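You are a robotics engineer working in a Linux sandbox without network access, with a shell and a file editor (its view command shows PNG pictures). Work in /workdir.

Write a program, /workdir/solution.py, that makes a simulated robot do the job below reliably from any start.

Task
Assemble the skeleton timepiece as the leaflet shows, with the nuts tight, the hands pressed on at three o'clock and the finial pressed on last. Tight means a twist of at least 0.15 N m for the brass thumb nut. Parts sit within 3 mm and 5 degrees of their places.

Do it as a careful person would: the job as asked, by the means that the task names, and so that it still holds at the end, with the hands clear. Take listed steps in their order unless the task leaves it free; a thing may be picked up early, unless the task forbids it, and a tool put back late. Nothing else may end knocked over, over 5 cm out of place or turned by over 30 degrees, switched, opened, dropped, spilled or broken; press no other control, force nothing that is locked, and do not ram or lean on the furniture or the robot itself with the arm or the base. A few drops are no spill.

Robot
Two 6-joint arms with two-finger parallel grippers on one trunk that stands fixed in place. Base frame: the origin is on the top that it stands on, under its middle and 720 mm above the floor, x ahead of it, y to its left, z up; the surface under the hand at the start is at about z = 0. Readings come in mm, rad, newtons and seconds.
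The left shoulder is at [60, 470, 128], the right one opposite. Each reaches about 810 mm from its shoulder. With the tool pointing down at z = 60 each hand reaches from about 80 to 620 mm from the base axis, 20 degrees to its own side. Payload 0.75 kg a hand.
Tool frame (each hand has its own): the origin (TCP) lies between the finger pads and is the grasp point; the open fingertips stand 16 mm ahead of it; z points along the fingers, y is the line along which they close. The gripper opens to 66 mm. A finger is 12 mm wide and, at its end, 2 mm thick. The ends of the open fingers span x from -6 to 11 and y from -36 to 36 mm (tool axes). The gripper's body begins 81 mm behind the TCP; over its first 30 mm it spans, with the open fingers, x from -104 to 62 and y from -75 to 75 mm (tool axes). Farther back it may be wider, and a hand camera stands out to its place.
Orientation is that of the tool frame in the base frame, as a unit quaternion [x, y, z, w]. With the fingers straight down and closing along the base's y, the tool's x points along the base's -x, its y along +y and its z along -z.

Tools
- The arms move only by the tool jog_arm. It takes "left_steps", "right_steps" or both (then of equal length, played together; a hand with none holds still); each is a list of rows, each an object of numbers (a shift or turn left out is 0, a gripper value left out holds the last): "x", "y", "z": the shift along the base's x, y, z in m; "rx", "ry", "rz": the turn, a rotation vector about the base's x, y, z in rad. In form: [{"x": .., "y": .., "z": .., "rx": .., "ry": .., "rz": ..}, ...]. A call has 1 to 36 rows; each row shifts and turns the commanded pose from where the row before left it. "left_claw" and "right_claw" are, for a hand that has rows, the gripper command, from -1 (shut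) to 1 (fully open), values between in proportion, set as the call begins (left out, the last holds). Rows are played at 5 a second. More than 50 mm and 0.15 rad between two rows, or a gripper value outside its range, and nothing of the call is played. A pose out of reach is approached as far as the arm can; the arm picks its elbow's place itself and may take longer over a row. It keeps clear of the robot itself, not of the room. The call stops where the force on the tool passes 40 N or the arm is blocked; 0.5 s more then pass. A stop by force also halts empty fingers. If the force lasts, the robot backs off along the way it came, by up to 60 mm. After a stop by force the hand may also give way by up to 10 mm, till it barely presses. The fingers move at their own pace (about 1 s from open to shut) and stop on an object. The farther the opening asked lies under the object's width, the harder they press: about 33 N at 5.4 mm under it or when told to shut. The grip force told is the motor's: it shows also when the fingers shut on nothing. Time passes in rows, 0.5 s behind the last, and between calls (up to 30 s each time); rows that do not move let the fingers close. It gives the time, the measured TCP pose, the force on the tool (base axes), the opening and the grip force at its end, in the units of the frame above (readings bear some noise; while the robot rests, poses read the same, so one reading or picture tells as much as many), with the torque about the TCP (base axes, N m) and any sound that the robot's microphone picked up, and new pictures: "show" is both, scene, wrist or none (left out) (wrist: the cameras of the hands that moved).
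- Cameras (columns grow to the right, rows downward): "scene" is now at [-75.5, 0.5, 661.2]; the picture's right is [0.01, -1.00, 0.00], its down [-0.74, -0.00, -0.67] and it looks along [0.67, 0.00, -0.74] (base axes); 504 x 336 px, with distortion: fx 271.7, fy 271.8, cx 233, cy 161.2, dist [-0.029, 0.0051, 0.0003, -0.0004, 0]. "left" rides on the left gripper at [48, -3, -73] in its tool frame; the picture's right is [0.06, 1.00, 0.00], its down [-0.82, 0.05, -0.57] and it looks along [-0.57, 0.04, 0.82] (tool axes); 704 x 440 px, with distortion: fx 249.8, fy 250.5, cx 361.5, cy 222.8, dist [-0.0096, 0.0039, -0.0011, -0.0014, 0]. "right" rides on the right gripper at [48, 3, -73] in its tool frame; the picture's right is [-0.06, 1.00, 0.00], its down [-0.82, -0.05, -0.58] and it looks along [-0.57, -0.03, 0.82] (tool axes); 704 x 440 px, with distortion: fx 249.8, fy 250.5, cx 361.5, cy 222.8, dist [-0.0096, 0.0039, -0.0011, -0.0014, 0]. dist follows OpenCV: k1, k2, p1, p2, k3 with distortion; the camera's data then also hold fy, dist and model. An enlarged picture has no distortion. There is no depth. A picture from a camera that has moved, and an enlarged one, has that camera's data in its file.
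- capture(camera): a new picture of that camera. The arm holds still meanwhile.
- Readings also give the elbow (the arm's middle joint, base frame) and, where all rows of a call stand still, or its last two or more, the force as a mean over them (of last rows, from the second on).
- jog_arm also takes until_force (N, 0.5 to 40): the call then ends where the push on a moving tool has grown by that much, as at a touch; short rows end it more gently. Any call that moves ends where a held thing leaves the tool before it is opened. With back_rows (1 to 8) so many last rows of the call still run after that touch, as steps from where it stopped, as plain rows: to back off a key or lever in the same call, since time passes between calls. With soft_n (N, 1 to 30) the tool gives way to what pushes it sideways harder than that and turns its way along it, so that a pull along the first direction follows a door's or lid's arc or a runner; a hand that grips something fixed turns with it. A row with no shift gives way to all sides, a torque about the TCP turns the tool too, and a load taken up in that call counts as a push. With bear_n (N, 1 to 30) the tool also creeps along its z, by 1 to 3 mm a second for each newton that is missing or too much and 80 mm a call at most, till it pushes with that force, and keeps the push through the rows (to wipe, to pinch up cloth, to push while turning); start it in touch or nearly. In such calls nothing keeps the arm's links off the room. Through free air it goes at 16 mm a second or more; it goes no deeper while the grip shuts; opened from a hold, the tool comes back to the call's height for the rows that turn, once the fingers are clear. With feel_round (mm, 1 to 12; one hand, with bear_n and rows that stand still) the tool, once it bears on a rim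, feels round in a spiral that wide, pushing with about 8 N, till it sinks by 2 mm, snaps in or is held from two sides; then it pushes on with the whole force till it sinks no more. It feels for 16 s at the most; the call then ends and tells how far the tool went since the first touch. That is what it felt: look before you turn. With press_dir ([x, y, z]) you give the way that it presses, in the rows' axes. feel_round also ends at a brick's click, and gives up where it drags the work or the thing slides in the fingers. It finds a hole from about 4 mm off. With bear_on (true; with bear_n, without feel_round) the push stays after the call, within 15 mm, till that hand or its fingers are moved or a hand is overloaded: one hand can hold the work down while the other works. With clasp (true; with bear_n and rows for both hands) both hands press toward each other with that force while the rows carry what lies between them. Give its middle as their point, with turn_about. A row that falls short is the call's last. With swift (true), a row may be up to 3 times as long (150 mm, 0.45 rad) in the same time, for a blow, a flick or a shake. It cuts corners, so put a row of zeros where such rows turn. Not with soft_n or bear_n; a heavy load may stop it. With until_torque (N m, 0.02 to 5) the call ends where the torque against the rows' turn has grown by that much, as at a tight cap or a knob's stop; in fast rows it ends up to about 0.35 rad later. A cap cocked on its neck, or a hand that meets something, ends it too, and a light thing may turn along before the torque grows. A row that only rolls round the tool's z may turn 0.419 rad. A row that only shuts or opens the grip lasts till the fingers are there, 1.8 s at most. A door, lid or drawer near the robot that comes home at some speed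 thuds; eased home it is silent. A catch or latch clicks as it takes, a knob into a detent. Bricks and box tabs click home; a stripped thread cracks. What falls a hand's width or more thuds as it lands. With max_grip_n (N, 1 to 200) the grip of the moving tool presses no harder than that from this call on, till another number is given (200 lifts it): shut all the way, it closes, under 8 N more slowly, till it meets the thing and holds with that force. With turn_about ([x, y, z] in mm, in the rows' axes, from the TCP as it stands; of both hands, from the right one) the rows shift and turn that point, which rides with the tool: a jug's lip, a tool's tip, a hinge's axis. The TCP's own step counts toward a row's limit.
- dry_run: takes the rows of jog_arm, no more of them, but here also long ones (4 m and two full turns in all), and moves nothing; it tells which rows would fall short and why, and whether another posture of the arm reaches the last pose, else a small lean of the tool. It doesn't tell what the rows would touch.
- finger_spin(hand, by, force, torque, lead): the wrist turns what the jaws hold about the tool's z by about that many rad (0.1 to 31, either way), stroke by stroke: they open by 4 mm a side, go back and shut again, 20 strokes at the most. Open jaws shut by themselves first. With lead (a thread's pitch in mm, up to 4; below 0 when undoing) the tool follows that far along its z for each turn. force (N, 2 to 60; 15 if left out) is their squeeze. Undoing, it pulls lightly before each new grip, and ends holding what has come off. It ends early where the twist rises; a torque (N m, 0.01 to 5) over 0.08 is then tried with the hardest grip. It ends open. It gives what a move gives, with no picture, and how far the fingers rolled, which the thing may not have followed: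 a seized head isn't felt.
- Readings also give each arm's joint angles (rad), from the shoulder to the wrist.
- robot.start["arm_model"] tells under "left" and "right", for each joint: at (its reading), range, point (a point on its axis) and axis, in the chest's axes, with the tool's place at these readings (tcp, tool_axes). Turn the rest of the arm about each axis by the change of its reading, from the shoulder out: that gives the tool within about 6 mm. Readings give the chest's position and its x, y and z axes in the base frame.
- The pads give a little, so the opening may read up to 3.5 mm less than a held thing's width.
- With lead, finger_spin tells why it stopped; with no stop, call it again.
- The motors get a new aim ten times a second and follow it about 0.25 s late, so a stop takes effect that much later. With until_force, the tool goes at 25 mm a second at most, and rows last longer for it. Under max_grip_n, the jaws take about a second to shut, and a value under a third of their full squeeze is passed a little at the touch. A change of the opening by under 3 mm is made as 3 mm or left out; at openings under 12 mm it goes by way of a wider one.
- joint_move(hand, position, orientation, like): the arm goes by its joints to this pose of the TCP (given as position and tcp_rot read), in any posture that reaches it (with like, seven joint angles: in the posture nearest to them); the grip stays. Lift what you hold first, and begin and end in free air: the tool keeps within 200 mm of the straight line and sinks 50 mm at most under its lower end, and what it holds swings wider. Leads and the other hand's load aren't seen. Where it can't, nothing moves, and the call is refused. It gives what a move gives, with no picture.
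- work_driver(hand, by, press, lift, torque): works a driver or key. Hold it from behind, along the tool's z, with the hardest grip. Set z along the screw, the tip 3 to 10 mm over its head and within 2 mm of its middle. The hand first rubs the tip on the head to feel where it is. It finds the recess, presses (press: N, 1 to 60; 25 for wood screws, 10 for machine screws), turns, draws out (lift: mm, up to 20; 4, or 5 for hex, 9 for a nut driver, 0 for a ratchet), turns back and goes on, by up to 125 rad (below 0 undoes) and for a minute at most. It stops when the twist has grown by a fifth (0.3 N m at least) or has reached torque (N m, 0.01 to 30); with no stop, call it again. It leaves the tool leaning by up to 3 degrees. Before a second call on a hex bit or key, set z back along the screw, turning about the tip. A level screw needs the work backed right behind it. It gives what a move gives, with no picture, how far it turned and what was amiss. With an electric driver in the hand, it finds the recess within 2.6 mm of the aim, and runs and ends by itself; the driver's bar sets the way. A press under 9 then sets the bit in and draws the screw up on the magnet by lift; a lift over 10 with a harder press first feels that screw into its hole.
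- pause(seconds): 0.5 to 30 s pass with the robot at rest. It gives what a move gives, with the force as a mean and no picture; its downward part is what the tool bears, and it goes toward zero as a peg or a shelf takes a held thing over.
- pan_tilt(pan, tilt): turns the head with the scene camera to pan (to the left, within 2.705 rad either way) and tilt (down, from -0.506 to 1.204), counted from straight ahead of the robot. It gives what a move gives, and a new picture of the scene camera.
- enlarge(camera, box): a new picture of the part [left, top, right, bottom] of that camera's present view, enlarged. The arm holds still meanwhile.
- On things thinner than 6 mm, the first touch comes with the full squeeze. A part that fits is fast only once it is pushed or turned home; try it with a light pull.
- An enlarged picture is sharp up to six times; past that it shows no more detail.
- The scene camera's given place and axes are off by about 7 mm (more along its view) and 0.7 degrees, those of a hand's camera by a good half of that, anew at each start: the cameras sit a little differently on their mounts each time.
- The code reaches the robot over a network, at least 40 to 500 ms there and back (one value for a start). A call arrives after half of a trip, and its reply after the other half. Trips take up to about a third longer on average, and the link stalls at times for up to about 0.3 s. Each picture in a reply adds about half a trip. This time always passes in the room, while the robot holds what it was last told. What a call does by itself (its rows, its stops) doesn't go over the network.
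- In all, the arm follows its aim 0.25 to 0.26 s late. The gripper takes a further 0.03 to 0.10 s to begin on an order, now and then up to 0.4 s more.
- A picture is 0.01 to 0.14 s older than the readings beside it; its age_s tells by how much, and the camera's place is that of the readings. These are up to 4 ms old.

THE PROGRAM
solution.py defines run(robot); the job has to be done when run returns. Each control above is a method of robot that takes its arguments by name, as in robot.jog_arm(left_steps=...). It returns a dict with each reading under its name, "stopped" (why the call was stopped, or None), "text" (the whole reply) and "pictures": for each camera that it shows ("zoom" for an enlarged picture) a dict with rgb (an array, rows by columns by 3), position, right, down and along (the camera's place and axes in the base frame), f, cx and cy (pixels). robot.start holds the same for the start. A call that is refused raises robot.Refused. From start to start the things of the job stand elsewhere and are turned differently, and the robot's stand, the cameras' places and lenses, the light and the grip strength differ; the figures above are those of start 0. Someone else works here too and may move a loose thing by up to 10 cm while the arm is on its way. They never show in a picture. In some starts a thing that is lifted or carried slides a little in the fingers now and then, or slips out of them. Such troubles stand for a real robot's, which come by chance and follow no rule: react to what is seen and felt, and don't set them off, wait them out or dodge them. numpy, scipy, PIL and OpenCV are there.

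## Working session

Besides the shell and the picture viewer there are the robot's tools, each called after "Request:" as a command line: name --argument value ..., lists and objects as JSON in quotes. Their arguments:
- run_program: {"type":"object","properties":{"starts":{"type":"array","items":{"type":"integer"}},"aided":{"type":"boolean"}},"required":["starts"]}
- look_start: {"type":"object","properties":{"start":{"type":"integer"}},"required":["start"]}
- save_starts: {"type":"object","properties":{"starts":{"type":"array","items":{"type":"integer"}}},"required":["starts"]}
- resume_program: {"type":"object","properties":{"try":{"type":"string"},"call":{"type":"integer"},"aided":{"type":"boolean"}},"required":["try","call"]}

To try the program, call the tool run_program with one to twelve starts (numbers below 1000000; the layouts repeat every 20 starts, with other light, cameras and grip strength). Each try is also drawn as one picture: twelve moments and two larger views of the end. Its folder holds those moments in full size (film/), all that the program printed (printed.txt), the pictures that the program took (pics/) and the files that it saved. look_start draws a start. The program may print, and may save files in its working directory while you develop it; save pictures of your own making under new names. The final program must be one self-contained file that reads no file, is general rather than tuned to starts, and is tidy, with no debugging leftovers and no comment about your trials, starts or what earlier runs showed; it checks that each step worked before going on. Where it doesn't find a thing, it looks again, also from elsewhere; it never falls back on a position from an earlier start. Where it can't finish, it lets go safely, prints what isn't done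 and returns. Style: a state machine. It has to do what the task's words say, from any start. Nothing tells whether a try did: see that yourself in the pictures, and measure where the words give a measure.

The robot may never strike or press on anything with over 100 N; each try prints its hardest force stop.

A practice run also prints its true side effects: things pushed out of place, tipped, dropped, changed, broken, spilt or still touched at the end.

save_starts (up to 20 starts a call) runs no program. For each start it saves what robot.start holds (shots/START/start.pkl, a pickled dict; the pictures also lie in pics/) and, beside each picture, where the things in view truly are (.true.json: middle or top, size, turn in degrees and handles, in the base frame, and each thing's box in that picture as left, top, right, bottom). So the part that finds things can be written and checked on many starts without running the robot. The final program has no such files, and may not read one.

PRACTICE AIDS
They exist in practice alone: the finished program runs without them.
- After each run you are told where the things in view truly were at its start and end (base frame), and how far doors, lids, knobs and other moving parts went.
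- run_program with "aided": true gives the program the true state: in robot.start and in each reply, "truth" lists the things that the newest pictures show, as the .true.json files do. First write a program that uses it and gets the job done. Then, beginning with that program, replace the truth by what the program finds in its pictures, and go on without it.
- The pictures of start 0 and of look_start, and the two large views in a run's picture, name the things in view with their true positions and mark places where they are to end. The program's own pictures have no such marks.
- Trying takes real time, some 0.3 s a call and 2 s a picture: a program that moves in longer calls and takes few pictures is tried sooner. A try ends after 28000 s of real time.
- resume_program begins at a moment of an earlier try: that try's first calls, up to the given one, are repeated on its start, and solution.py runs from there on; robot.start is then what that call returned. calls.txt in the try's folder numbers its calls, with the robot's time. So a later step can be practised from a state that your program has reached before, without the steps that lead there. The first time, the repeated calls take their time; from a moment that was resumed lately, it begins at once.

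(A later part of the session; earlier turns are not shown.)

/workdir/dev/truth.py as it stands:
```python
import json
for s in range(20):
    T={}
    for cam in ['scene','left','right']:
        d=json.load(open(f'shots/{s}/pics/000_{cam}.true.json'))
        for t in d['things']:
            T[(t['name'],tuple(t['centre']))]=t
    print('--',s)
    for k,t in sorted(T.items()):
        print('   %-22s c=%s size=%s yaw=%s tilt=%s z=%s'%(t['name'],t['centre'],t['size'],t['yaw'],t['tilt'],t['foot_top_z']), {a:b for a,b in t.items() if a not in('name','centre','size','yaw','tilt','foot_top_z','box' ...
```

View /workdir/view/all_right.png

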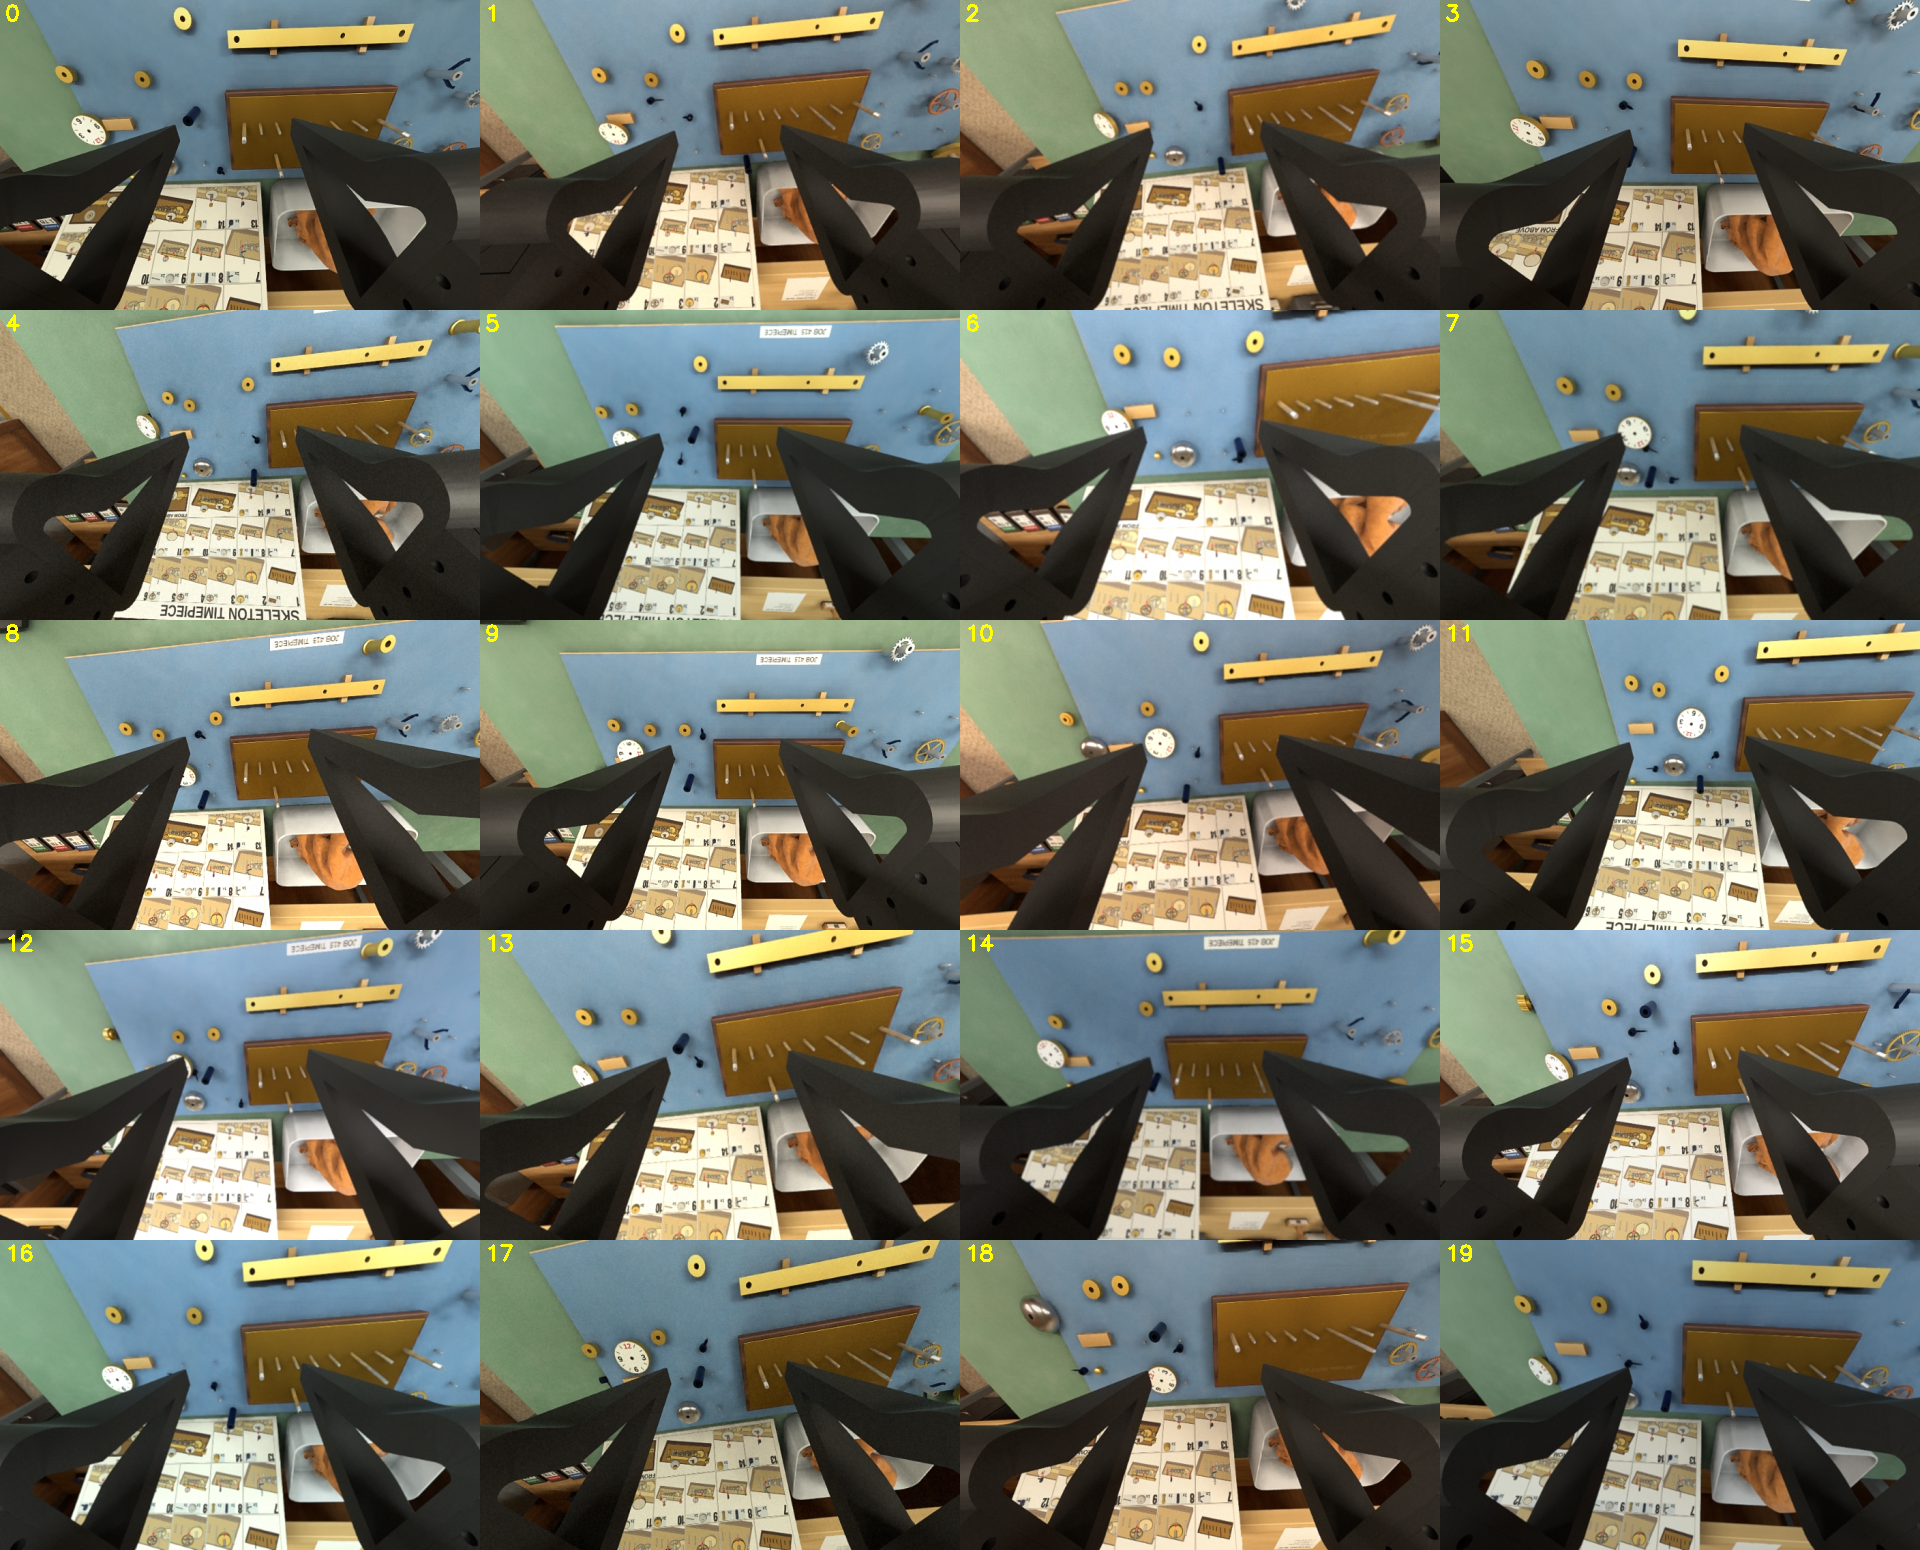

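```bash
cd /workdir; cat > solution.py <<'E'
import numpy as np, cv2, os, time, pickle
from scipy.spatial.transform import Rotation as Rot
def run(robot):
    print(os.getcwd(), os.listdir('.'))
    print([m for m in dir(robot) if not m.startswith('_')])
    print(robot.start.keys())
    # tilt right hand so that the leaflet is over the fingers
    r=robot.jog_arm(right_steps=[{"x":0.01,"y":-0.02,"z":0.004,"ry":-0.08}]*7, show="wrist")
    print(r['text']); print(r.keys())
    p=r['pictures']['right']; print({k:v for k,v in p.items() if k!='rgb'})
    cv2.imwrite('full.png',p['rgb'][:,:,::-1])
    for i,box in enumerate([[200,0,520,200]]):
        t=time.time()
        z=robot.enlarge(camera='right',box=box)
        p=z['pictures']['zoom']; print({k:v for k,v in p.items() if k!='rgb'},p['rgb'].shape,time.time()-t, z['t'] if 't' in z else None)
        print(z['text'])
E

```

```text
(no output)
```

Request:
run_program --starts '[0]' --aided true

```text
start 0: the program ran to its end; ended at 2 s after 2 calls; force stops 0; side effects: none; picture: runs/003_start0/film.png
truly, at the start (base frame, mm): mainspring barrel middle [544.0, 378.0, 29.0], turned -170.0 degrees; center wheel middle [367.0, 378.0, 32.0], turned -173.0 degrees; third wheel middle [466.0, 286.0, 32.0], turned 130.0 degrees; fourth wheel middle [447.0, 178.0, 32.0], turned 26.0 degrees; escape wheel middle [366.0, 255.0, 32.0], turned -90.0 degrees; pallet anchor middle [331.0, 197.0, 32.0], turned -90.0 degrees; brass pillar middle [306.0, 335.0, 33.0], turned -90.0 degrees; brass pillar middle [221.0, 150.0, 33.0], turned 66.0 degrees; bridge bar middle [281.0, 0.0, 24.0], turned -90.0 degrees; clock face middle [404.0, -383.0, 17.0], turned -66.0 degrees; bell stem middle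 [379.0, -190.0, 35.0], turned -122.0 degrees; steel bell middle [481.0, -270.0, 20.0], turned -90.0 degrees; brass thumb nut middle [257.0, -182.0, 17.0], turned 125.0 degrees; brass thumb nut middle [326.0, -260.0, 17.0], turned -90.0 degrees; brass thumb nut middle [316.0, -375.0, 17.0], turned 177.0 degrees; short hour pointer middle [506.0, -158.0, 15.0], turned 28.0 degrees
truly, at the end (base frame, mm): mainspring barrel middle [544.0, 378.0, 29.0], turned -170.0 degrees; center wheel middle [367.0, 378.0, 32.0], turned -173.0 degrees; third wheel middle [466.0, 286.0, 32.0], turned 130.0 degrees; fourth wheel middle [447.0, 178.0, 32.0], turned 26.0 degrees; escape wheel middle [366.0, 255.0, 32.0], turned -90.0 degrees; pallet anchor middle [331.0, 197.0, 32.0], turned -90.0 degrees; brass pillar middle [306.0, 335.0, 33.0], turned -90.0 degrees; brass pillar middle [221.0, 150.0, 33.0], turned 66.0 degrees; bridge bar middle [281.0, 0.0, 24.0], turned -90.0 degrees; clock face middle [404.0, -383.0, 17.0], turned -66.0 degrees; bell stem middle [379.0, -190.0, 35.0], turned -122.0 degrees; steel bell middle [481.0, -270.0, 20.0], turned -90.0 degrees; brass thumb nut middle [257.0, -182.0, 17.0], turned 125.0 degrees; brass thumb nut middle [326.0, -260.0, 17.0], turned -90.0 degrees; brass thumb nut middle [316.0, -375.0, 17.0], turned 177.0 degrees; short hour pointer middle [506.0, -158.0, 15.0], turned 28.0 degrees
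/workdir/runs/003_start0 ['.link', 'solution.py', 'printed.txt', 'pics']
['Refused', 'start']
dict_keys(['stopped', 'text', 't', 'left_position', 'left_tcp_rot', 'left_wrist_force', 'left_torque', 'left_grip_width', 'left_gripper_force', 'left_joint angles', 'left_elbow', 'right_position', 'right_tcp_rot', 'right_wrist_force', 'right_torque', 'right_grip_width', 'right_gripper_force', 'right_joint angles', 'right_elbow', 'chest position', 'chest axes', 'head pan, tilt', 'truth', 'pictures', 'arm_model'])
t: 2.0
left_position: [304.6, 181.2, 267.2]
left_tcp_rot: [0.002, 1.0, 0.006, -0.004]
left_wrist_force: [1.8, -1.8, 2.4]
left_torque: [0.02, 0.09, -0.04]
left_grip_width: 65.9
left_gripper_force: 0.0
left_joint angles: [0.869, 0.086, 0.0, 1.333, 0.0, 1.738, 0.866]
left_elbow: [115.2, 405.1, 422.0]
right_position: [404.4, -242.7, 256.1]
right_tcp_rot: [-0.006, 0.965, -0.007, 0.263]
right_wrist_force: [5.7, 5.6, 3.6]
right_torque: [0.03, 0.11, -0.07]
right_grip_width: 65.9
right_gripper_force: 0.1
right_joint angles: [0.756, -0.084, 0.0, 1.669, -0.394, 1.189, 0.824]
right_elbow: [85.0, -446.9, 431.9]
right joints allow a turn about the tool's z of: [2.094, -3.84]
chest position: [0.1, -0.0, 128.0]
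chest axes: [[1.0, 0.0, 0.0], [0.0, 1.0, 0.0], [0.0, 0.0, 1.0]]
head pan, tilt: [0.007, 0.833]
dict_keys(['stopped', 'text', 't', 'left_position', 'left_tcp_rot', 'left_wrist_force', 'left_torque', 'left_grip_width', 'left_gripper_force', 'left_joint angles', 'left_elbow', 'right_position', 'right_tcp_rot', 'right_wrist_force', 'right_torque', 'right_grip_width', 'right_gripper_force', 'right_joint angles', 'right_elbow', "right joints allow a turn about the tool's z of", 'chest position', 'chest axes', 'head pan, tilt', 'truth', 'pictures'])
{'position': array([ 325.5, -240. ,  294.3]), 'right': array([0.0462, 0.9988, 0.0155]), 'down': array([ 0.4111, -0.0331,  0.911 ]), 'along': array([ 0.9104, -0.0357, -0.4121]), 'f': 249.8, 'cx': 361.5, 'cy': 222.8, 'fy': 250.5, 'dist': array([-0.0096,  0.0039, -0.0011, -0.0014,  0.    ]), 'model': 'radial', 'age_s': 0.057}
{'position': array([ 325.9, -240.7,  294.7]), 'right': array([0.0453, 0.9989, 0.0141]), 'down': array([ 0.4082, -0.0314,  0.9124]), 'along': array([ 0.9118, -0.0356, -0.4091]), 'f': 547.1, 'cx': 353.8, 'cy': 489.9, 'age_s': 0.054} (442, 704, 3) 0.5629024505615234 None
2.19 times; it has an f, cx and cy of its own
```

```bash
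cd /workdir; ls -R runs/003_start0; cat runs/003_start0/calls.txt; cat runs/003_start0/.link | head
```

```text
runs/003_start0:
calls.txt
film
film.png
full.png
pics
printed.txt
solution.py

runs/003_start0/film:
00_0s.png
01_0s.png
02_0s.png
03_0s.png
04_0s.png
05_0s.png
06_2s.png
07_2s.png
08_2s.png
09_2s.png
10_2s.png
11_2s.png

runs/003_start0/pics:
000_left.json
000_left.png
000_right.json
000_right.png
000_scene.json
000_scene.png
001_right.json
001_right.png
002_zoom.json
002_zoom.png
1 2.0 s jog_arm
2 2.3 s enlargecat: runs/003_start0/.link: No such file or directory
```

View /workdir/runs/003_start0/full.png

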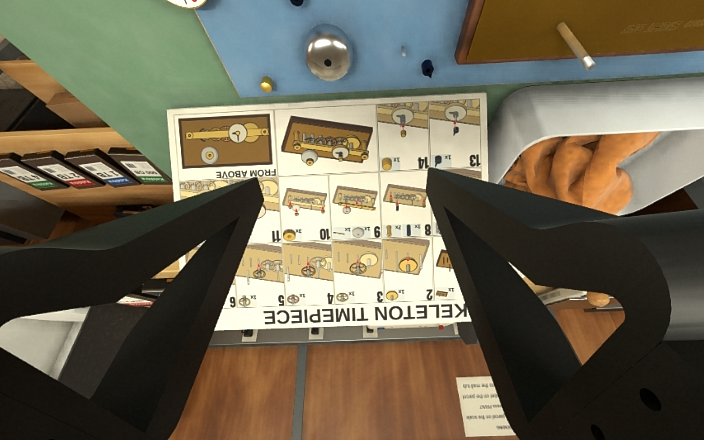

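View /workdir/runs/003_start0/film.png

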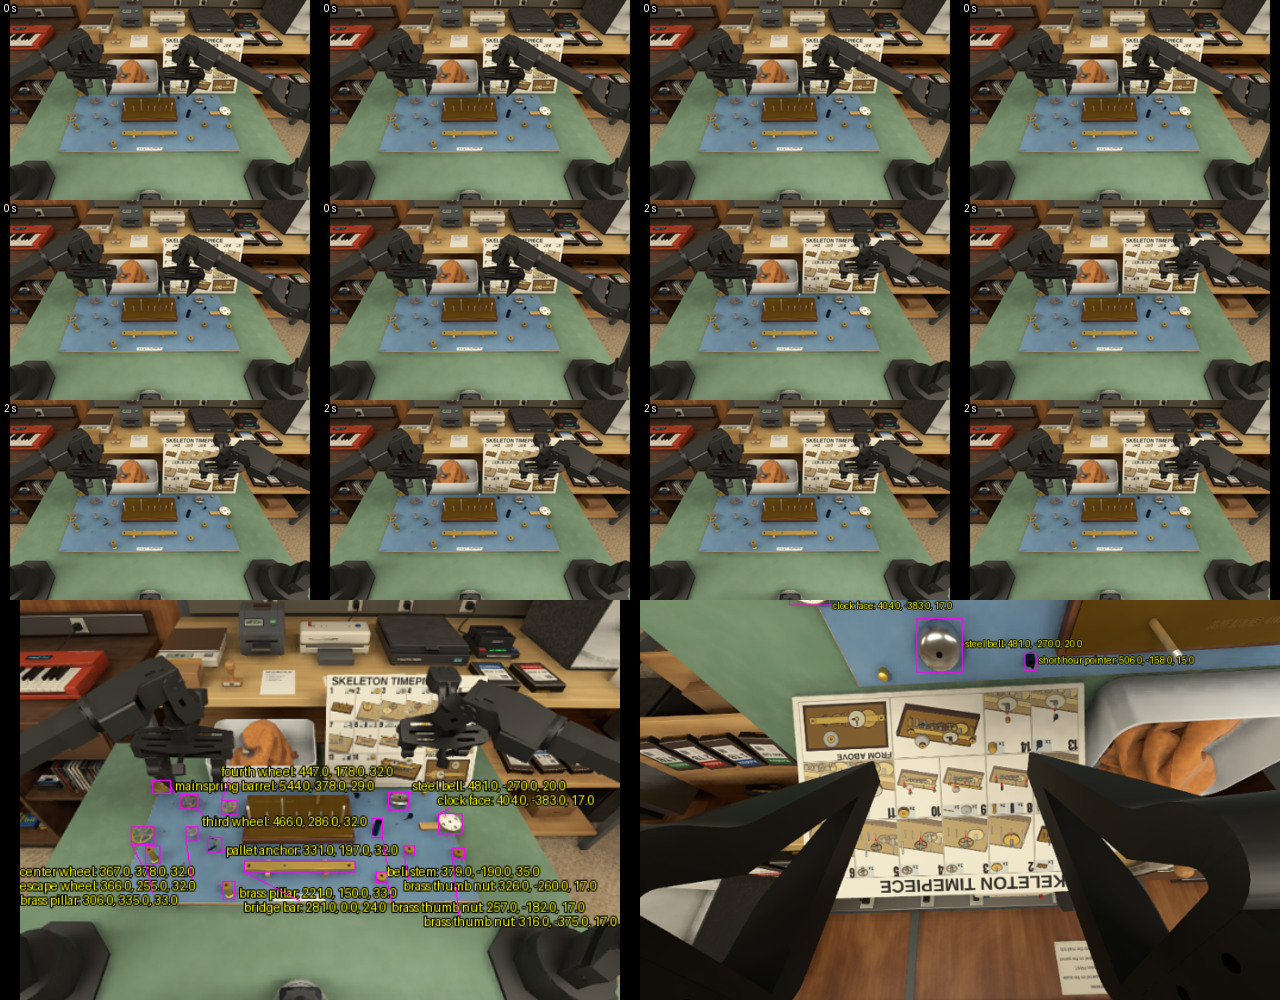

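```bash
cd /workdir; cat > solution.py <<'E'
import numpy as np, cv2, os, time, pickle
from scipy.spatial.transform import Rotation as Rot
def run(robot):
    r=robot.jog_arm(right_steps=[{"x":0.008,"y":-0.014,"z":0.009,"ry":-0.112}]*10+[{}]*5, show="wrist")
    print(r['text'])
    p=r['pictures']['right']
    cv2.imwrite('full.png',p['rgb'][:,:,::-1])
    rows=[]
    for y in [-10,80]:
        row=[]
        for x in [130,290,450]:
            y=max(y,0)
            z=robot.enlarge(camera='right',box=[x,y and 100,x+160,(y and 100)+100])
            row.append(z['pictures']['zoom']['rgb'][:440,:,::-1])
        rows.append(np.hstack(row))
    cv2.imwrite('leaf.png',np.vstack(rows)[::-1,::-1])
E

```

```text
(no output)
```

Request:
run_program --starts '[0]'

```text
start 0: the program ran to its end; ended at 5 s after 7 calls; force stops 0; side effects: none; picture: runs/004_start0/film.png
truly, at the start (base frame, mm): mainspring barrel middle [544.0, 378.0, 29.0], turned -170.0 degrees; center wheel middle [367.0, 378.0, 32.0], turned -173.0 degrees; third wheel middle [466.0, 286.0, 32.0], turned 130.0 degrees; fourth wheel middle [447.0, 178.0, 32.0], turned 26.0 degrees; escape wheel middle [366.0, 255.0, 32.0], turned -90.0 degrees; pallet anchor middle [331.0, 197.0, 32.0], turned -90.0 degrees; brass pillar middle [306.0, 335.0, 33.0], turned -90.0 degrees; brass pillar middle [221.0, 150.0, 33.0], turned 66.0 degrees; bridge bar middle [281.0, 0.0, 24.0], turned -90.0 degrees; clock face middle [404.0, -383.0, 17.0], turned -66.0 degrees; bell stem middle [379.0, -190.0, 35.0], turned -122.0 degrees; steel bell middle [481.0, -270.0, 20.0], turned -90.0 degrees; brass thumb nut middle [257.0, -182.0, 17.0], turned 125.0 degrees; brass thumb nut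 middle [326.0, -260.0, 17.0], turned -90.0 degrees; brass thumb nut middle [316.0, -375.0, 17.0], turned 177.0 degrees; short hour pointer middle [506.0, -158.0, 15.0], turned 28.0 degrees
truly, at the end (base frame, mm): mainspring barrel middle [544.0, 378.0, 29.0], turned -170.0 degrees; center wheel middle [367.0, 378.0, 32.0], turned -173.0 degrees; third wheel middle [466.0, 286.0, 32.0], turned 130.0 degrees; fourth wheel middle [447.0, 178.0, 32.0], turned 26.0 degrees; escape wheel middle [366.0, 255.0, 32.0], turned -90.0 degrees; pallet anchor middle [331.0, 197.0, 32.0], turned -90.0 degrees; brass pillar middle [306.0, 335.0, 33.0], turned -90.0 degrees; brass pillar middle [221.0, 150.0, 33.0], turned 66.0 degrees; bridge bar middle [281.0, 0.0, 24.0], turned -90.0 degrees; clock face middle [404.0, -383.0, 17.0], turned -66.0 degrees; bell stem middle [379.0, -190.0, 35.0], turned -122.0 degrees; steel bell middle [481.0, -270.0, 20.0], turned -90.0 degrees; brass thumb nut middle [257.0, -182.0, 17.0], turned 125.0 degrees; brass thumb nut middle [326.0, -260.0, 17.0], turned -90.0 degrees; brass thumb nut middle [316.0, -375.0, 17.0], turned 177.0 degrees; short hour pointer middle [506.0, -158.0, 15.0], turned 28.0 degrees
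t: 3.6
left_position: [304.6, 181.2, 267.1]
left_tcp_rot: [0.002, 1.0, 0.006, -0.005]
left_wrist_force: [1.7, -1.7, 2.2]
left_mean force: [1.83, -2.16, 1.95]
left_torque: [0.05, 0.12, 0.02]
left_grip_width: 65.9
left_gripper_force: 0.0
left_joint angles: [0.869, 0.086, 0.0, 1.335, 0.0, 1.738, 0.866]
left_elbow: [115.2, 405.1, 422.0]
right_position: [415.3, -242.5, 317.4]
right_tcp_rot: [-0.008, 0.852, -0.007, 0.524]
right_wrist_force: [2.3, 4.1, 1.8]
right_mean force: [3.6, 5.3, 2.46]
right_torque: [-0.05, 0.07, -0.05]
right_grip_width: 65.9
right_gripper_force: 0.2
right_joint angles: [0.911, -0.229, 0.0, 1.887, -1.054, 0.951, 1.306]
right_elbow: [53.9, -478.0, 433.9]
right joints allow a turn about the tool's z of: [1.745, -4.363]
chest position: [0.1, -0.0, 128.0]
chest axes: [[1.0, 0.0, 0.0], [0.0, 1.0, 0.0], [0.0, 0.0, 1.0]]
head pan, tilt: [0.007, 0.833]
```

View /workdir/runs/004_start0/leaf.png

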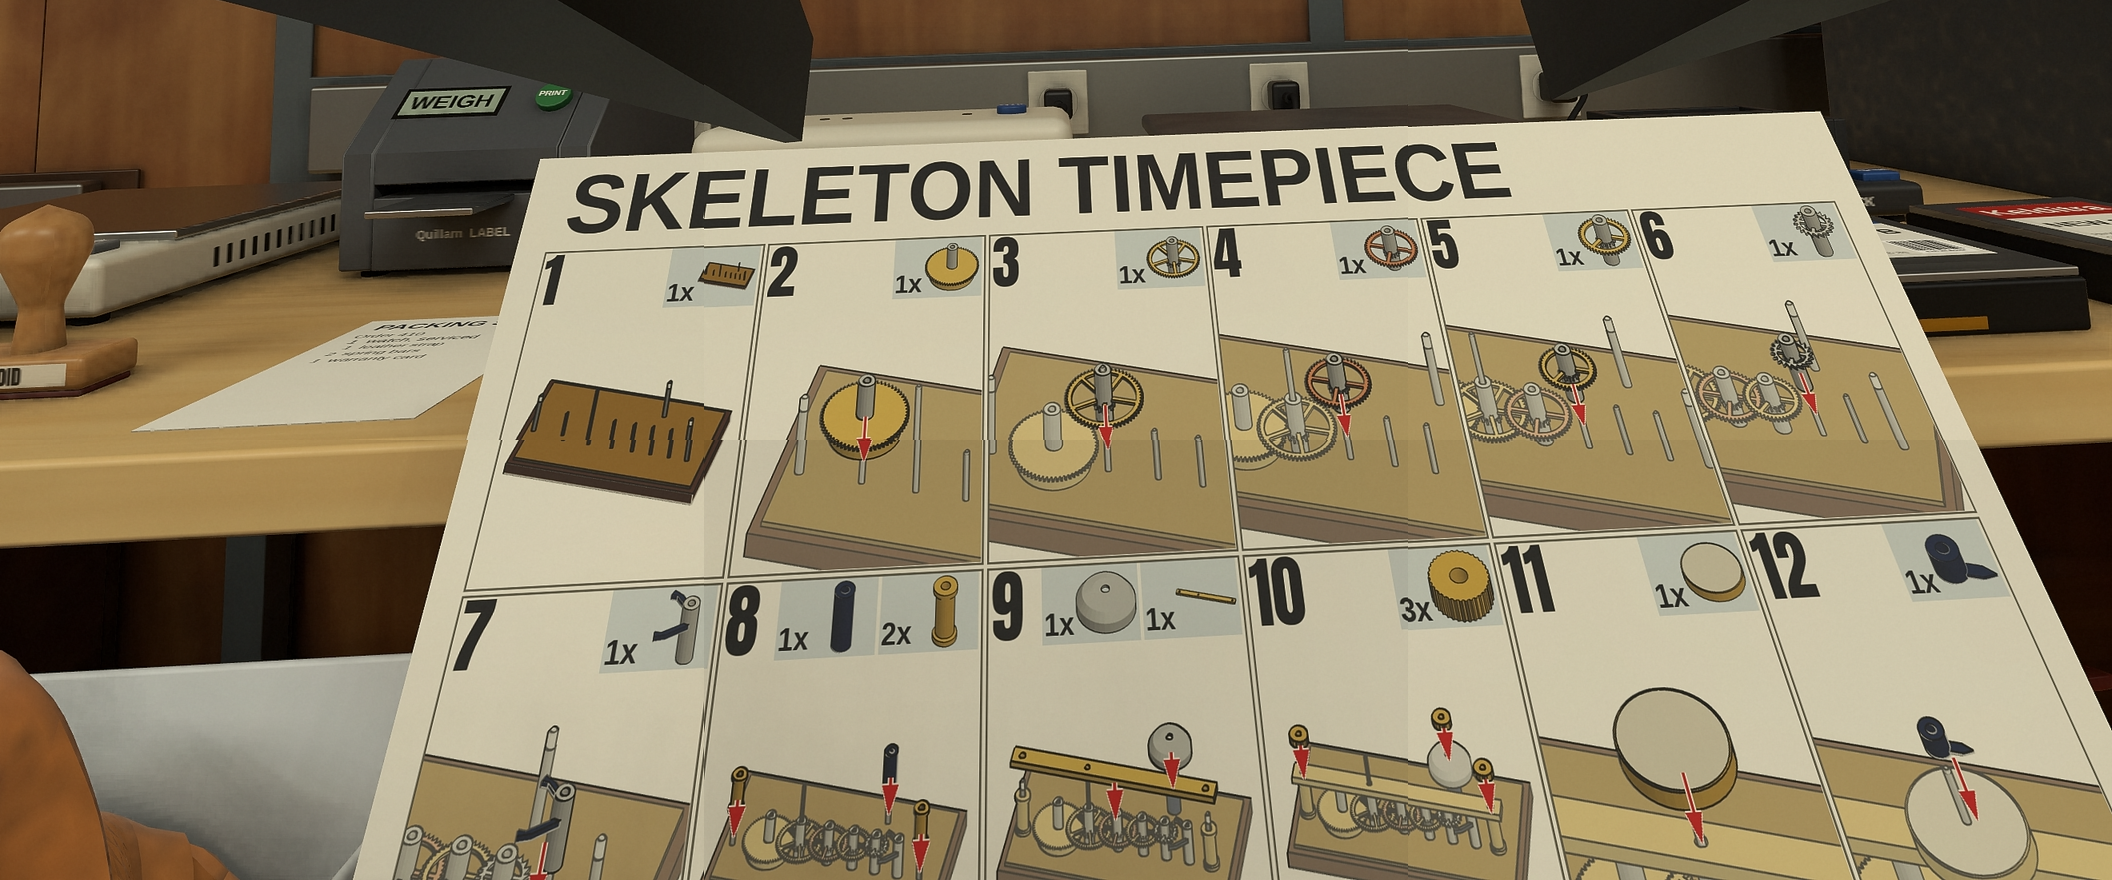

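```bash
cd /workdir; cat > solution.py <<'E'
import numpy as np, cv2, os, time, pickle
from scipy.spatial.transform import Rotation as Rot
def run(robot):
    r=robot.jog_arm(right_steps=[{"x":0.009,"y":-0.014,"z":0.000,"ry":-0.07}]*10+[{}]*5, show="wrist")
    p=r['pictures']['right']
    cv2.imwrite('full.png',p['rgb'][:,:,::-1])
    rows=[]
    for y in [30,105]:
        row=[]
        for x in [160,280,400]:
            z=robot.enlarge(camera='right',box=[x,y,x+120,y+75])
            row.append(z['pictures']['zoom']['rgb'][:440,:,::-1])
        rows.append(np.hstack(row))
    cv2.imwrite('leaf.png',np.vstack(rows)[::-1,::-1])
E

```

```text
(no output)
```

Request:
run_program --starts '[0]'

```text
start 0: the program ran to its end; ended at 5 s after 7 calls; force stops 0; side effects: none; picture: runs/005_start0/film.png
truly, at the start (base frame, mm): mainspring barrel middle [544.0, 378.0, 29.0], turned -170.0 degrees; center wheel middle [367.0, 378.0, 32.0], turned -173.0 degrees; third wheel middle [466.0, 286.0, 32.0], turned 130.0 degrees; fourth wheel middle [447.0, 178.0, 32.0], turned 26.0 degrees; escape wheel middle [366.0, 255.0, 32.0], turned -90.0 degrees; pallet anchor middle [331.0, 197.0, 32.0], turned -90.0 degrees; brass pillar middle [306.0, 335.0, 33.0], turned -90.0 degrees; brass pillar middle [221.0, 150.0, 33.0], turned 66.0 degrees; bridge bar middle [281.0, 0.0, 24.0], turned -90.0 degrees; clock face middle [404.0, -383.0, 17.0], turned -66.0 degrees; bell stem middle [379.0, -190.0, 35.0], turned -122.0 degrees; steel bell middle [481.0, -270.0, 20.0], turned -90.0 degrees; brass thumb nut middle [257.0, -182.0, 17.0], turned 125.0 degrees; brass thumb nut middle [326.0, -260.0, 17.0], turned -90.0 degrees; brass thumb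 nut middle [316.0, -375.0, 17.0], turned 177.0 degrees; short hour pointer middle [506.0, -158.0, 15.0], turned 28.0 degrees
truly, at the end (base frame, mm): mainspring barrel middle [544.0, 378.0, 29.0], turned -170.0 degrees; center wheel middle [367.0, 378.0, 32.0], turned -173.0 degrees; third wheel middle [466.0, 286.0, 32.0], turned 130.0 degrees; fourth wheel middle [447.0, 178.0, 32.0], turned 26.0 degrees; escape wheel middle [366.0, 255.0, 32.0], turned -90.0 degrees; pallet anchor middle [331.0, 197.0, 32.0], turned -90.0 degrees; brass pillar middle [306.0, 335.0, 33.0], turned -90.0 degrees; brass pillar middle [221.0, 150.0, 33.0], turned 66.0 degrees; bridge bar middle [281.0, 0.0, 24.0], turned -90.0 degrees; clock face middle [404.0, -383.0, 17.0], turned -66.0 degrees; bell stem middle [379.0, -190.0, 35.0], turned -122.0 degrees; steel bell middle [481.0, -270.0, 20.0], turned -90.0 degrees; brass thumb nut middle [257.0, -182.0, 17.0], turned 125.0 degrees; brass thumb nut middle [326.0, -260.0, 17.0], turned -90.0 degrees; brass thumb nut middle [316.0, -375.0, 17.0], turned 177.0 degrees; short hour pointer middle [506.0, -158.0, 15.0], turned 28.0 degrees
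```

View /workdir/runs/005_start0/leaf.png

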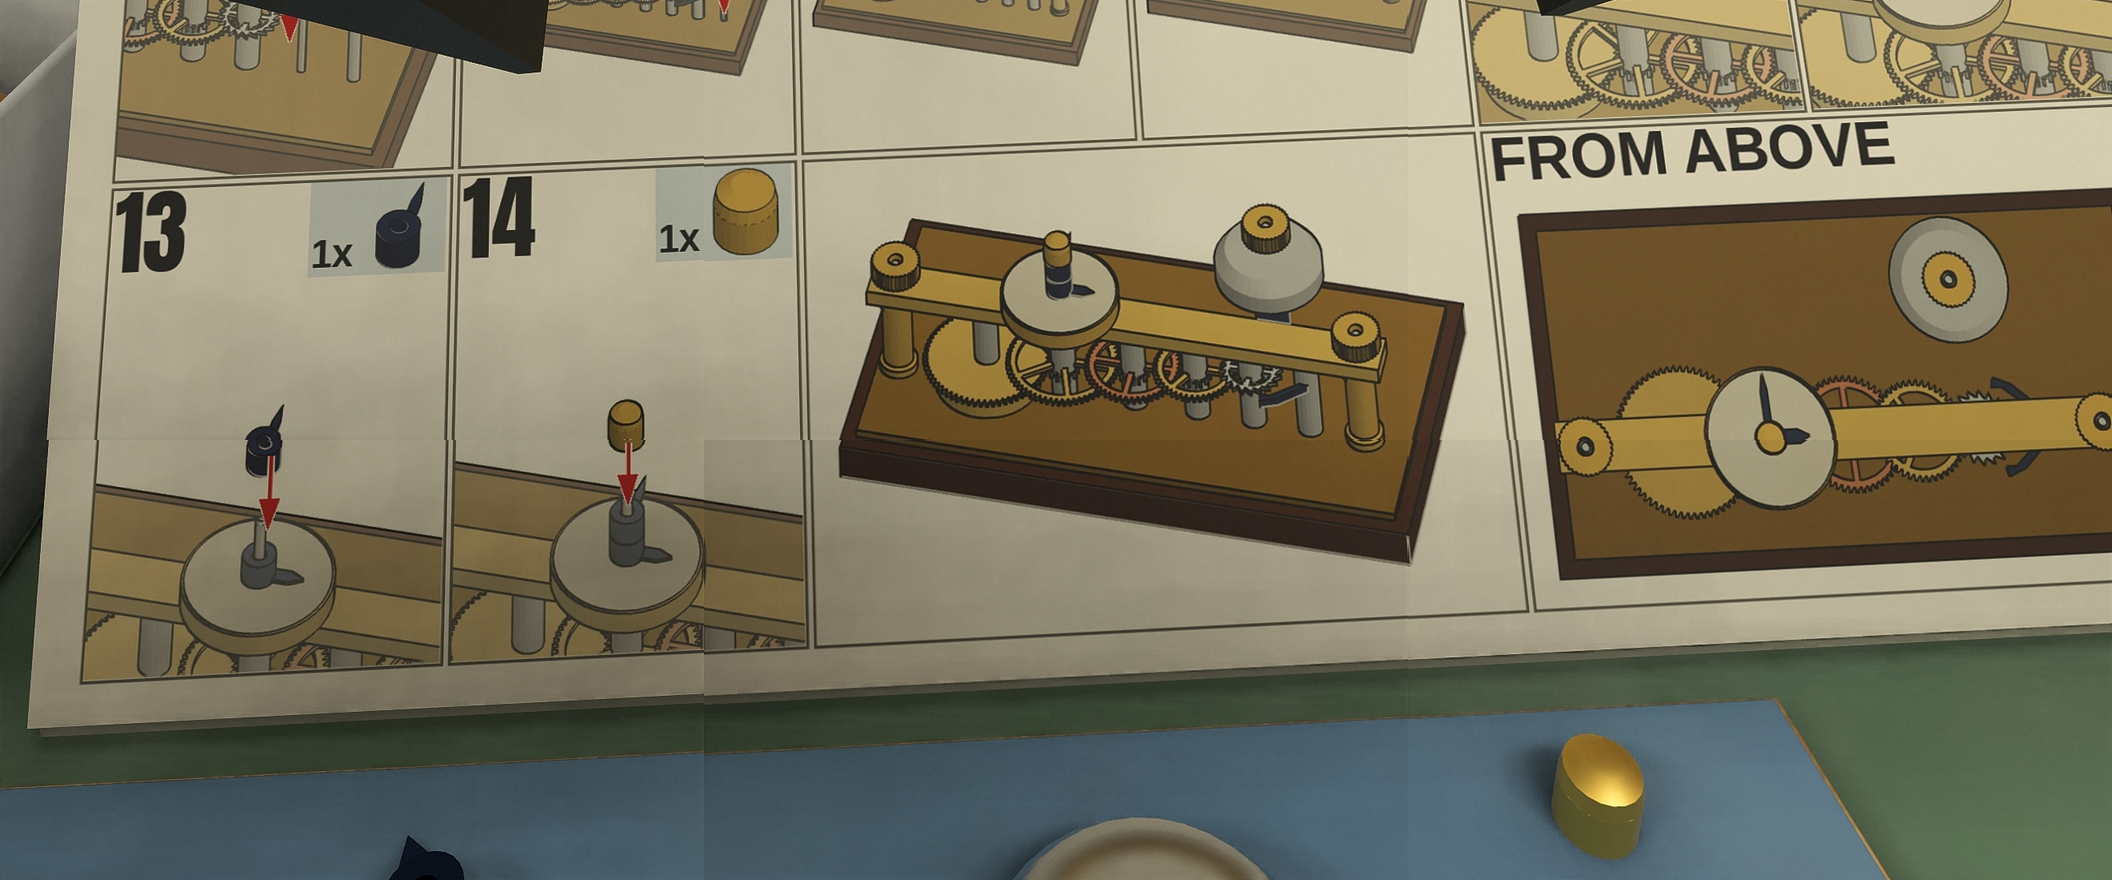

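```bash
cd /workdir
cat > dev/lib0.py <<'E'
import numpy as np, cv2, os, time, pickle
from scipy.spatial.transform import Rotation as Rot
DOWN=np.diag([-1.,1,-1])
def rot(v): return Rot.from_rotvec(v).as_matrix()
def ori(yaw=0,pitch=0,roll=0):
    return rot([0,0,np.radians(yaw)])@rot([np.radians(roll),0,0])@rot([0,-np.radians(pitch),0])@DOWN
class Arm:
    def __init__(s,robot,side,log):
        s.robot=robot; s.side=side; s.r=robot.start; s.log=log
        s.cp,s.cR=s.pose()
    def pose(s):
        return np.array(s.r[s.side+'_position'],float),Rot.from_quat(s.r[s.side+'_tcp_rot']).as_matrix()
    def jog(s,rows,claw=None,**kw):
        st=[dict(x=float(r[0])/1e3,y=float(r[1])/1e3,z=float(r[2])/1e3,rx=float(r[3]),ry=float(r[4]),rz=float(r[5])) for r in rows]
        kw[s.side+'_steps']=st
        if claw is not None: kw[s.side+'_claw']=claw
        s.r=s.robot.jog_arm(**kw)
        for r in rows:
            s.cp=s.cp+np.array(r[:3]); s.cR=rot(r[3:])@s.cR
        return s.r
    def goto(s,p,R=None,still=2,step=35,**kw):
        R=s.cR if R is None else R
        d=np.array(p,float)-s.cp; w=Rot.from_matrix(R@s.cR.T).as_rotvec()
        n=int(max(1,np.ceil(np.linalg.norm(d)/step),np.ceil(np.linalg.norm(w)/0.14)))
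        return s.jog([np.r_[d,w]/n]*n+[np.zeros(6)]*still,**kw)
    def err(s):
        p,R=s.pose()
        return np.round(p-s.cp,1),np.round(np.degrees(Rot.from_matrix(R@s.cR.T).as_rotvec()),2)
    def shot(s,box=None,tag=''):
        if box is None:
            r=s.robot.capture(camera=s.side); p=r['pictures'][s.side]
        else:
            r=s.robot.enlarge(camera=s.side,box=[int(b) for b in box]); p=r['pictures']['zoom']
        s.log.append(dict(tag=tag,side=s.side,box=box,pic=p,read={k:v for k,v in s.r.items() if k not in('pictures','arm_model')}))
        return p
E
cat > solution.py <<'E'
import sys; sys.path.insert(0,'/workdir/dev')
from lib0 import *
def run(robot):
    log=[]
    L=Arm(robot,'left',log); R=Arm(robot,'right',log)
    t=time.time()
    R.goto([300,-330,250],ori())
    L.goto([400,60,170],ori())
    print('t',time.time()-t, L.err())
    for i in range(3):
        L.jog([np.zeros(6)]); print('zero',L.err(),L.r['left_wrist_force'])
    for ax in range(3):
        for sg,n in ((1,10),(-1,16)):
            out=[]
            for i in range(n):
                d=np.zeros(6); d[ax]=0.5*sg
                L.jog([d]); out.append(L.pose()[0])
            print('ax',ax,sg,'cmd',L.cp.round(1)); print(np.array(out).T)
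    print('t',time.time()-t, L.r['t'])
    print(L.r['text'])
    r=robot.capture(camera='left'); print(r.keys(), r['text'])
    print('t',time.time()-t)
E

```

```text
(no output)
```

Request:
run_program --starts '[0]'

```text
start 0: the program ran to its end; ended at 73 s after 84 calls; force stops 0; side effects: none; picture: runs/006_start0/film.png
truly, at the start (base frame, mm): mainspring barrel middle [544.0, 378.0, 29.0], turned -170.0 degrees; center wheel middle [367.0, 378.0, 32.0], turned -173.0 degrees; third wheel middle [466.0, 286.0, 32.0], turned 130.0 degrees; fourth wheel middle [447.0, 178.0, 32.0], turned 26.0 degrees; escape wheel middle [366.0, 255.0, 32.0], turned -90.0 degrees; pallet anchor middle [331.0, 197.0, 32.0], turned -90.0 degrees; brass pillar middle [306.0, 335.0, 33.0], turned -90.0 degrees; brass pillar middle [221.0, 150.0, 33.0], turned 66.0 degrees; bridge bar middle [281.0, 0.0, 24.0], turned -90.0 degrees; clock face middle [404.0, -383.0, 17.0], turned -66.0 degrees; bell stem middle [379.0, -190.0, 35.0], turned -122.0 degrees; steel bell middle [481.0, -270.0, 20.0], turned -90.0 degrees; brass thumb nut middle [257.0, -182.0, 17.0], turned 125.0 degrees; brass thumb nut middle [326.0, -260.0, 17.0], turned -90.0 degrees; brass thumb nut middle [316.0, -375.0, 17.0], turned 177.0 degrees; short hour pointer middle [506.0, -158.0, 15.0], turned 28.0 degrees
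truly, at the end (base frame, mm): mainspring barrel middle [544.0, 378.0, 29.0], turned -170.0 degrees; center wheel middle [367.0, 378.0, 32.0], turned -173.0 degrees; third wheel middle [466.0, 286.0, 32.0], turned 130.0 degrees; fourth wheel middle [447.0, 178.0, 32.0], turned 26.0 degrees; escape wheel middle [366.0, 255.0, 32.0], turned -90.0 degrees; pallet anchor middle [331.0, 197.0, 32.0], turned -90.0 degrees; brass pillar middle [306.0, 335.0, 33.0], turned -90.0 degrees; brass pillar middle [221.0, 150.0, 33.0], turned 66.0 degrees; bridge bar middle [281.0, 0.0, 24.0], turned -90.0 degrees; clock face middle [404.0, -383.0, 17.0], turned -66.0 degrees; bell stem middle [379.0, -190.0, 35.0], turned -122.0 degrees; steel bell middle [481.0, -270.0, 20.0], turned -90.0 degrees; brass thumb nut middle [257.0, -182.0, 17.0], turned 125.0 degrees; brass thumb nut middle [326.0, -260.0, 17.0], turned -90.0 degrees; brass thumb nut middle [316.0, -375.0, 17.0], turned 177.0 degrees; short hour pointer middle [506.0, -158.0, 15.0], turned 28.0 degrees
401.2 401.2 401.2 401.2 401.7 401.9 402.3]
 [ 62.4  61.8  61.4  61.2  61.2  61.2  61.2  60.7  60.5  60.1]
 [168.1 168.5 168.4 167.7 167.7 168.  168.  167.1 167.1 167.1]]
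ax 0 -1 cmd [397.  60. 170.]
[[402.4 402.5 402.7 402.7 402.  401.9 401.8 401.8 401.7 401.7 401.4 401.2
  401.1 400.  399.3 399. ]
 [ 60.1  60.   59.8  59.8  60.2  60.2  60.5  60.5  60.5  60.5  61.   61.1
   61.1  61.9  61.6  61.3]
 [167.2 167.1 166.6 166.5 162.8 162.8 160.7 160.7 160.8 160.8 158.3 158.1
  158.1 156.7 156.9 157.1]]
ax 1 1 cmd [397.  65. 170.]
[[398.6 398.5 398.4 398.  397.9 397.5 397.5 397.  397.  396.7]
 [ 61.4  61.4  61.4  62.   62.   62.5  62.5  63.1  63.1  63.7]
 [156.6 156.7 156.8 156.6 156.7 156.2 156.3 156.7 156.8 157.5]]
ax 1 -1 cmd [397.  57. 170.]
[[396.8 396.8 396.8 396.6 396.8 396.8 396.9 397.  397.  397.  397.  397.4
  397.4 398.  397.5 398. ]
 [ 63.7  63.7  63.7  64.1  63.8  63.8  63.7  63.1  63.   62.9  62.8  62.3
   62.2  61.6  61.1  60.2]
 [157.2 157.4 157.5 158.3 159.3 159.5 159.7 163.3 163.4 163.5 163.6 167.2
  167.2 167.  167.1 167. ]]
ax 2 1 cmd [397.  57. 175.]
[[398.  397.7 397.6 397.7 397.7 397.1 397.1 397.2 397.2 397.4]
 [ 60.1  60.3  60.3  59.5  59.4  59.7  59.6  59.5  59.4  59.2]
 [167.1 167.5 167.8 169.1 169.1 170.3 170.3 171.2 171.3 172.8]]
ax 2 -1 cmd [397.  57. 167.]
[[397.7 397.6 397.8 397.6 397.6 397.4 397.1 397.4 397.3 397.7 398.  397.9
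  397.7 397.6 397.5 397.4]
 [ 58.7  58.7  58.5  58.5  58.6  58.4  58.8  58.4  58.4  57.9  57.9  57.9
   58.   57.9  57.9  57.9]
 [171.8 171.6 171.5 170.  169.7 167.5 167.7 167.7 167.6 167.4 164.3 164.2
  163.7 162.8 160.8 160.8]]
t 66.24637198448181 72.9
t: 72.9
left_position: [397.4, 57.9, 160.8]
left_tcp_rot: [0.0, 1.0, 0.005, -0.003]
left_wrist_force: [7.4, -7.2, 3.7]
left_torque: [0.07, 0.1, -0.04]
left_grip_width: 65.9
left_gripper_force: 0.1
left_joint angles: [0.885, 0.695, 0.0, 0.74, 0.0, 1.719, 0.885]
left_elbow: [211.1, 286.0, 320.1]
right_position: [299.2, -329.8, 255.8]
right_tcp_rot: [0.001, 1.0, 0.004, 0.001]
right_wrist_force: [-0.6, 0.8, -0.7]
right_torque: [0.0, -0.01, -0.06]
right_grip_width: 65.9
right_gripper_force: 0.1
right_joint angles: [0.525, -0.271, 0.0, 1.766, 0.007, 1.641, 0.527]
right_elbow: [40.0, -482.0, 432.9]
left joints allow a turn about the tool's z of: [3.84, -2.094]
chest position: [0.1, -0.0, 128.0]
chest axes: [[1.0, 0.0, 0.0], [0.0, 1.0, 0.0], [0.0, 0.0, 1.0]]
head pan, tilt: [0.007, 0.833]
dict_keys(['stopped', 'text', 'taken', 'pictures']) taken
t 67.05170392990112
```

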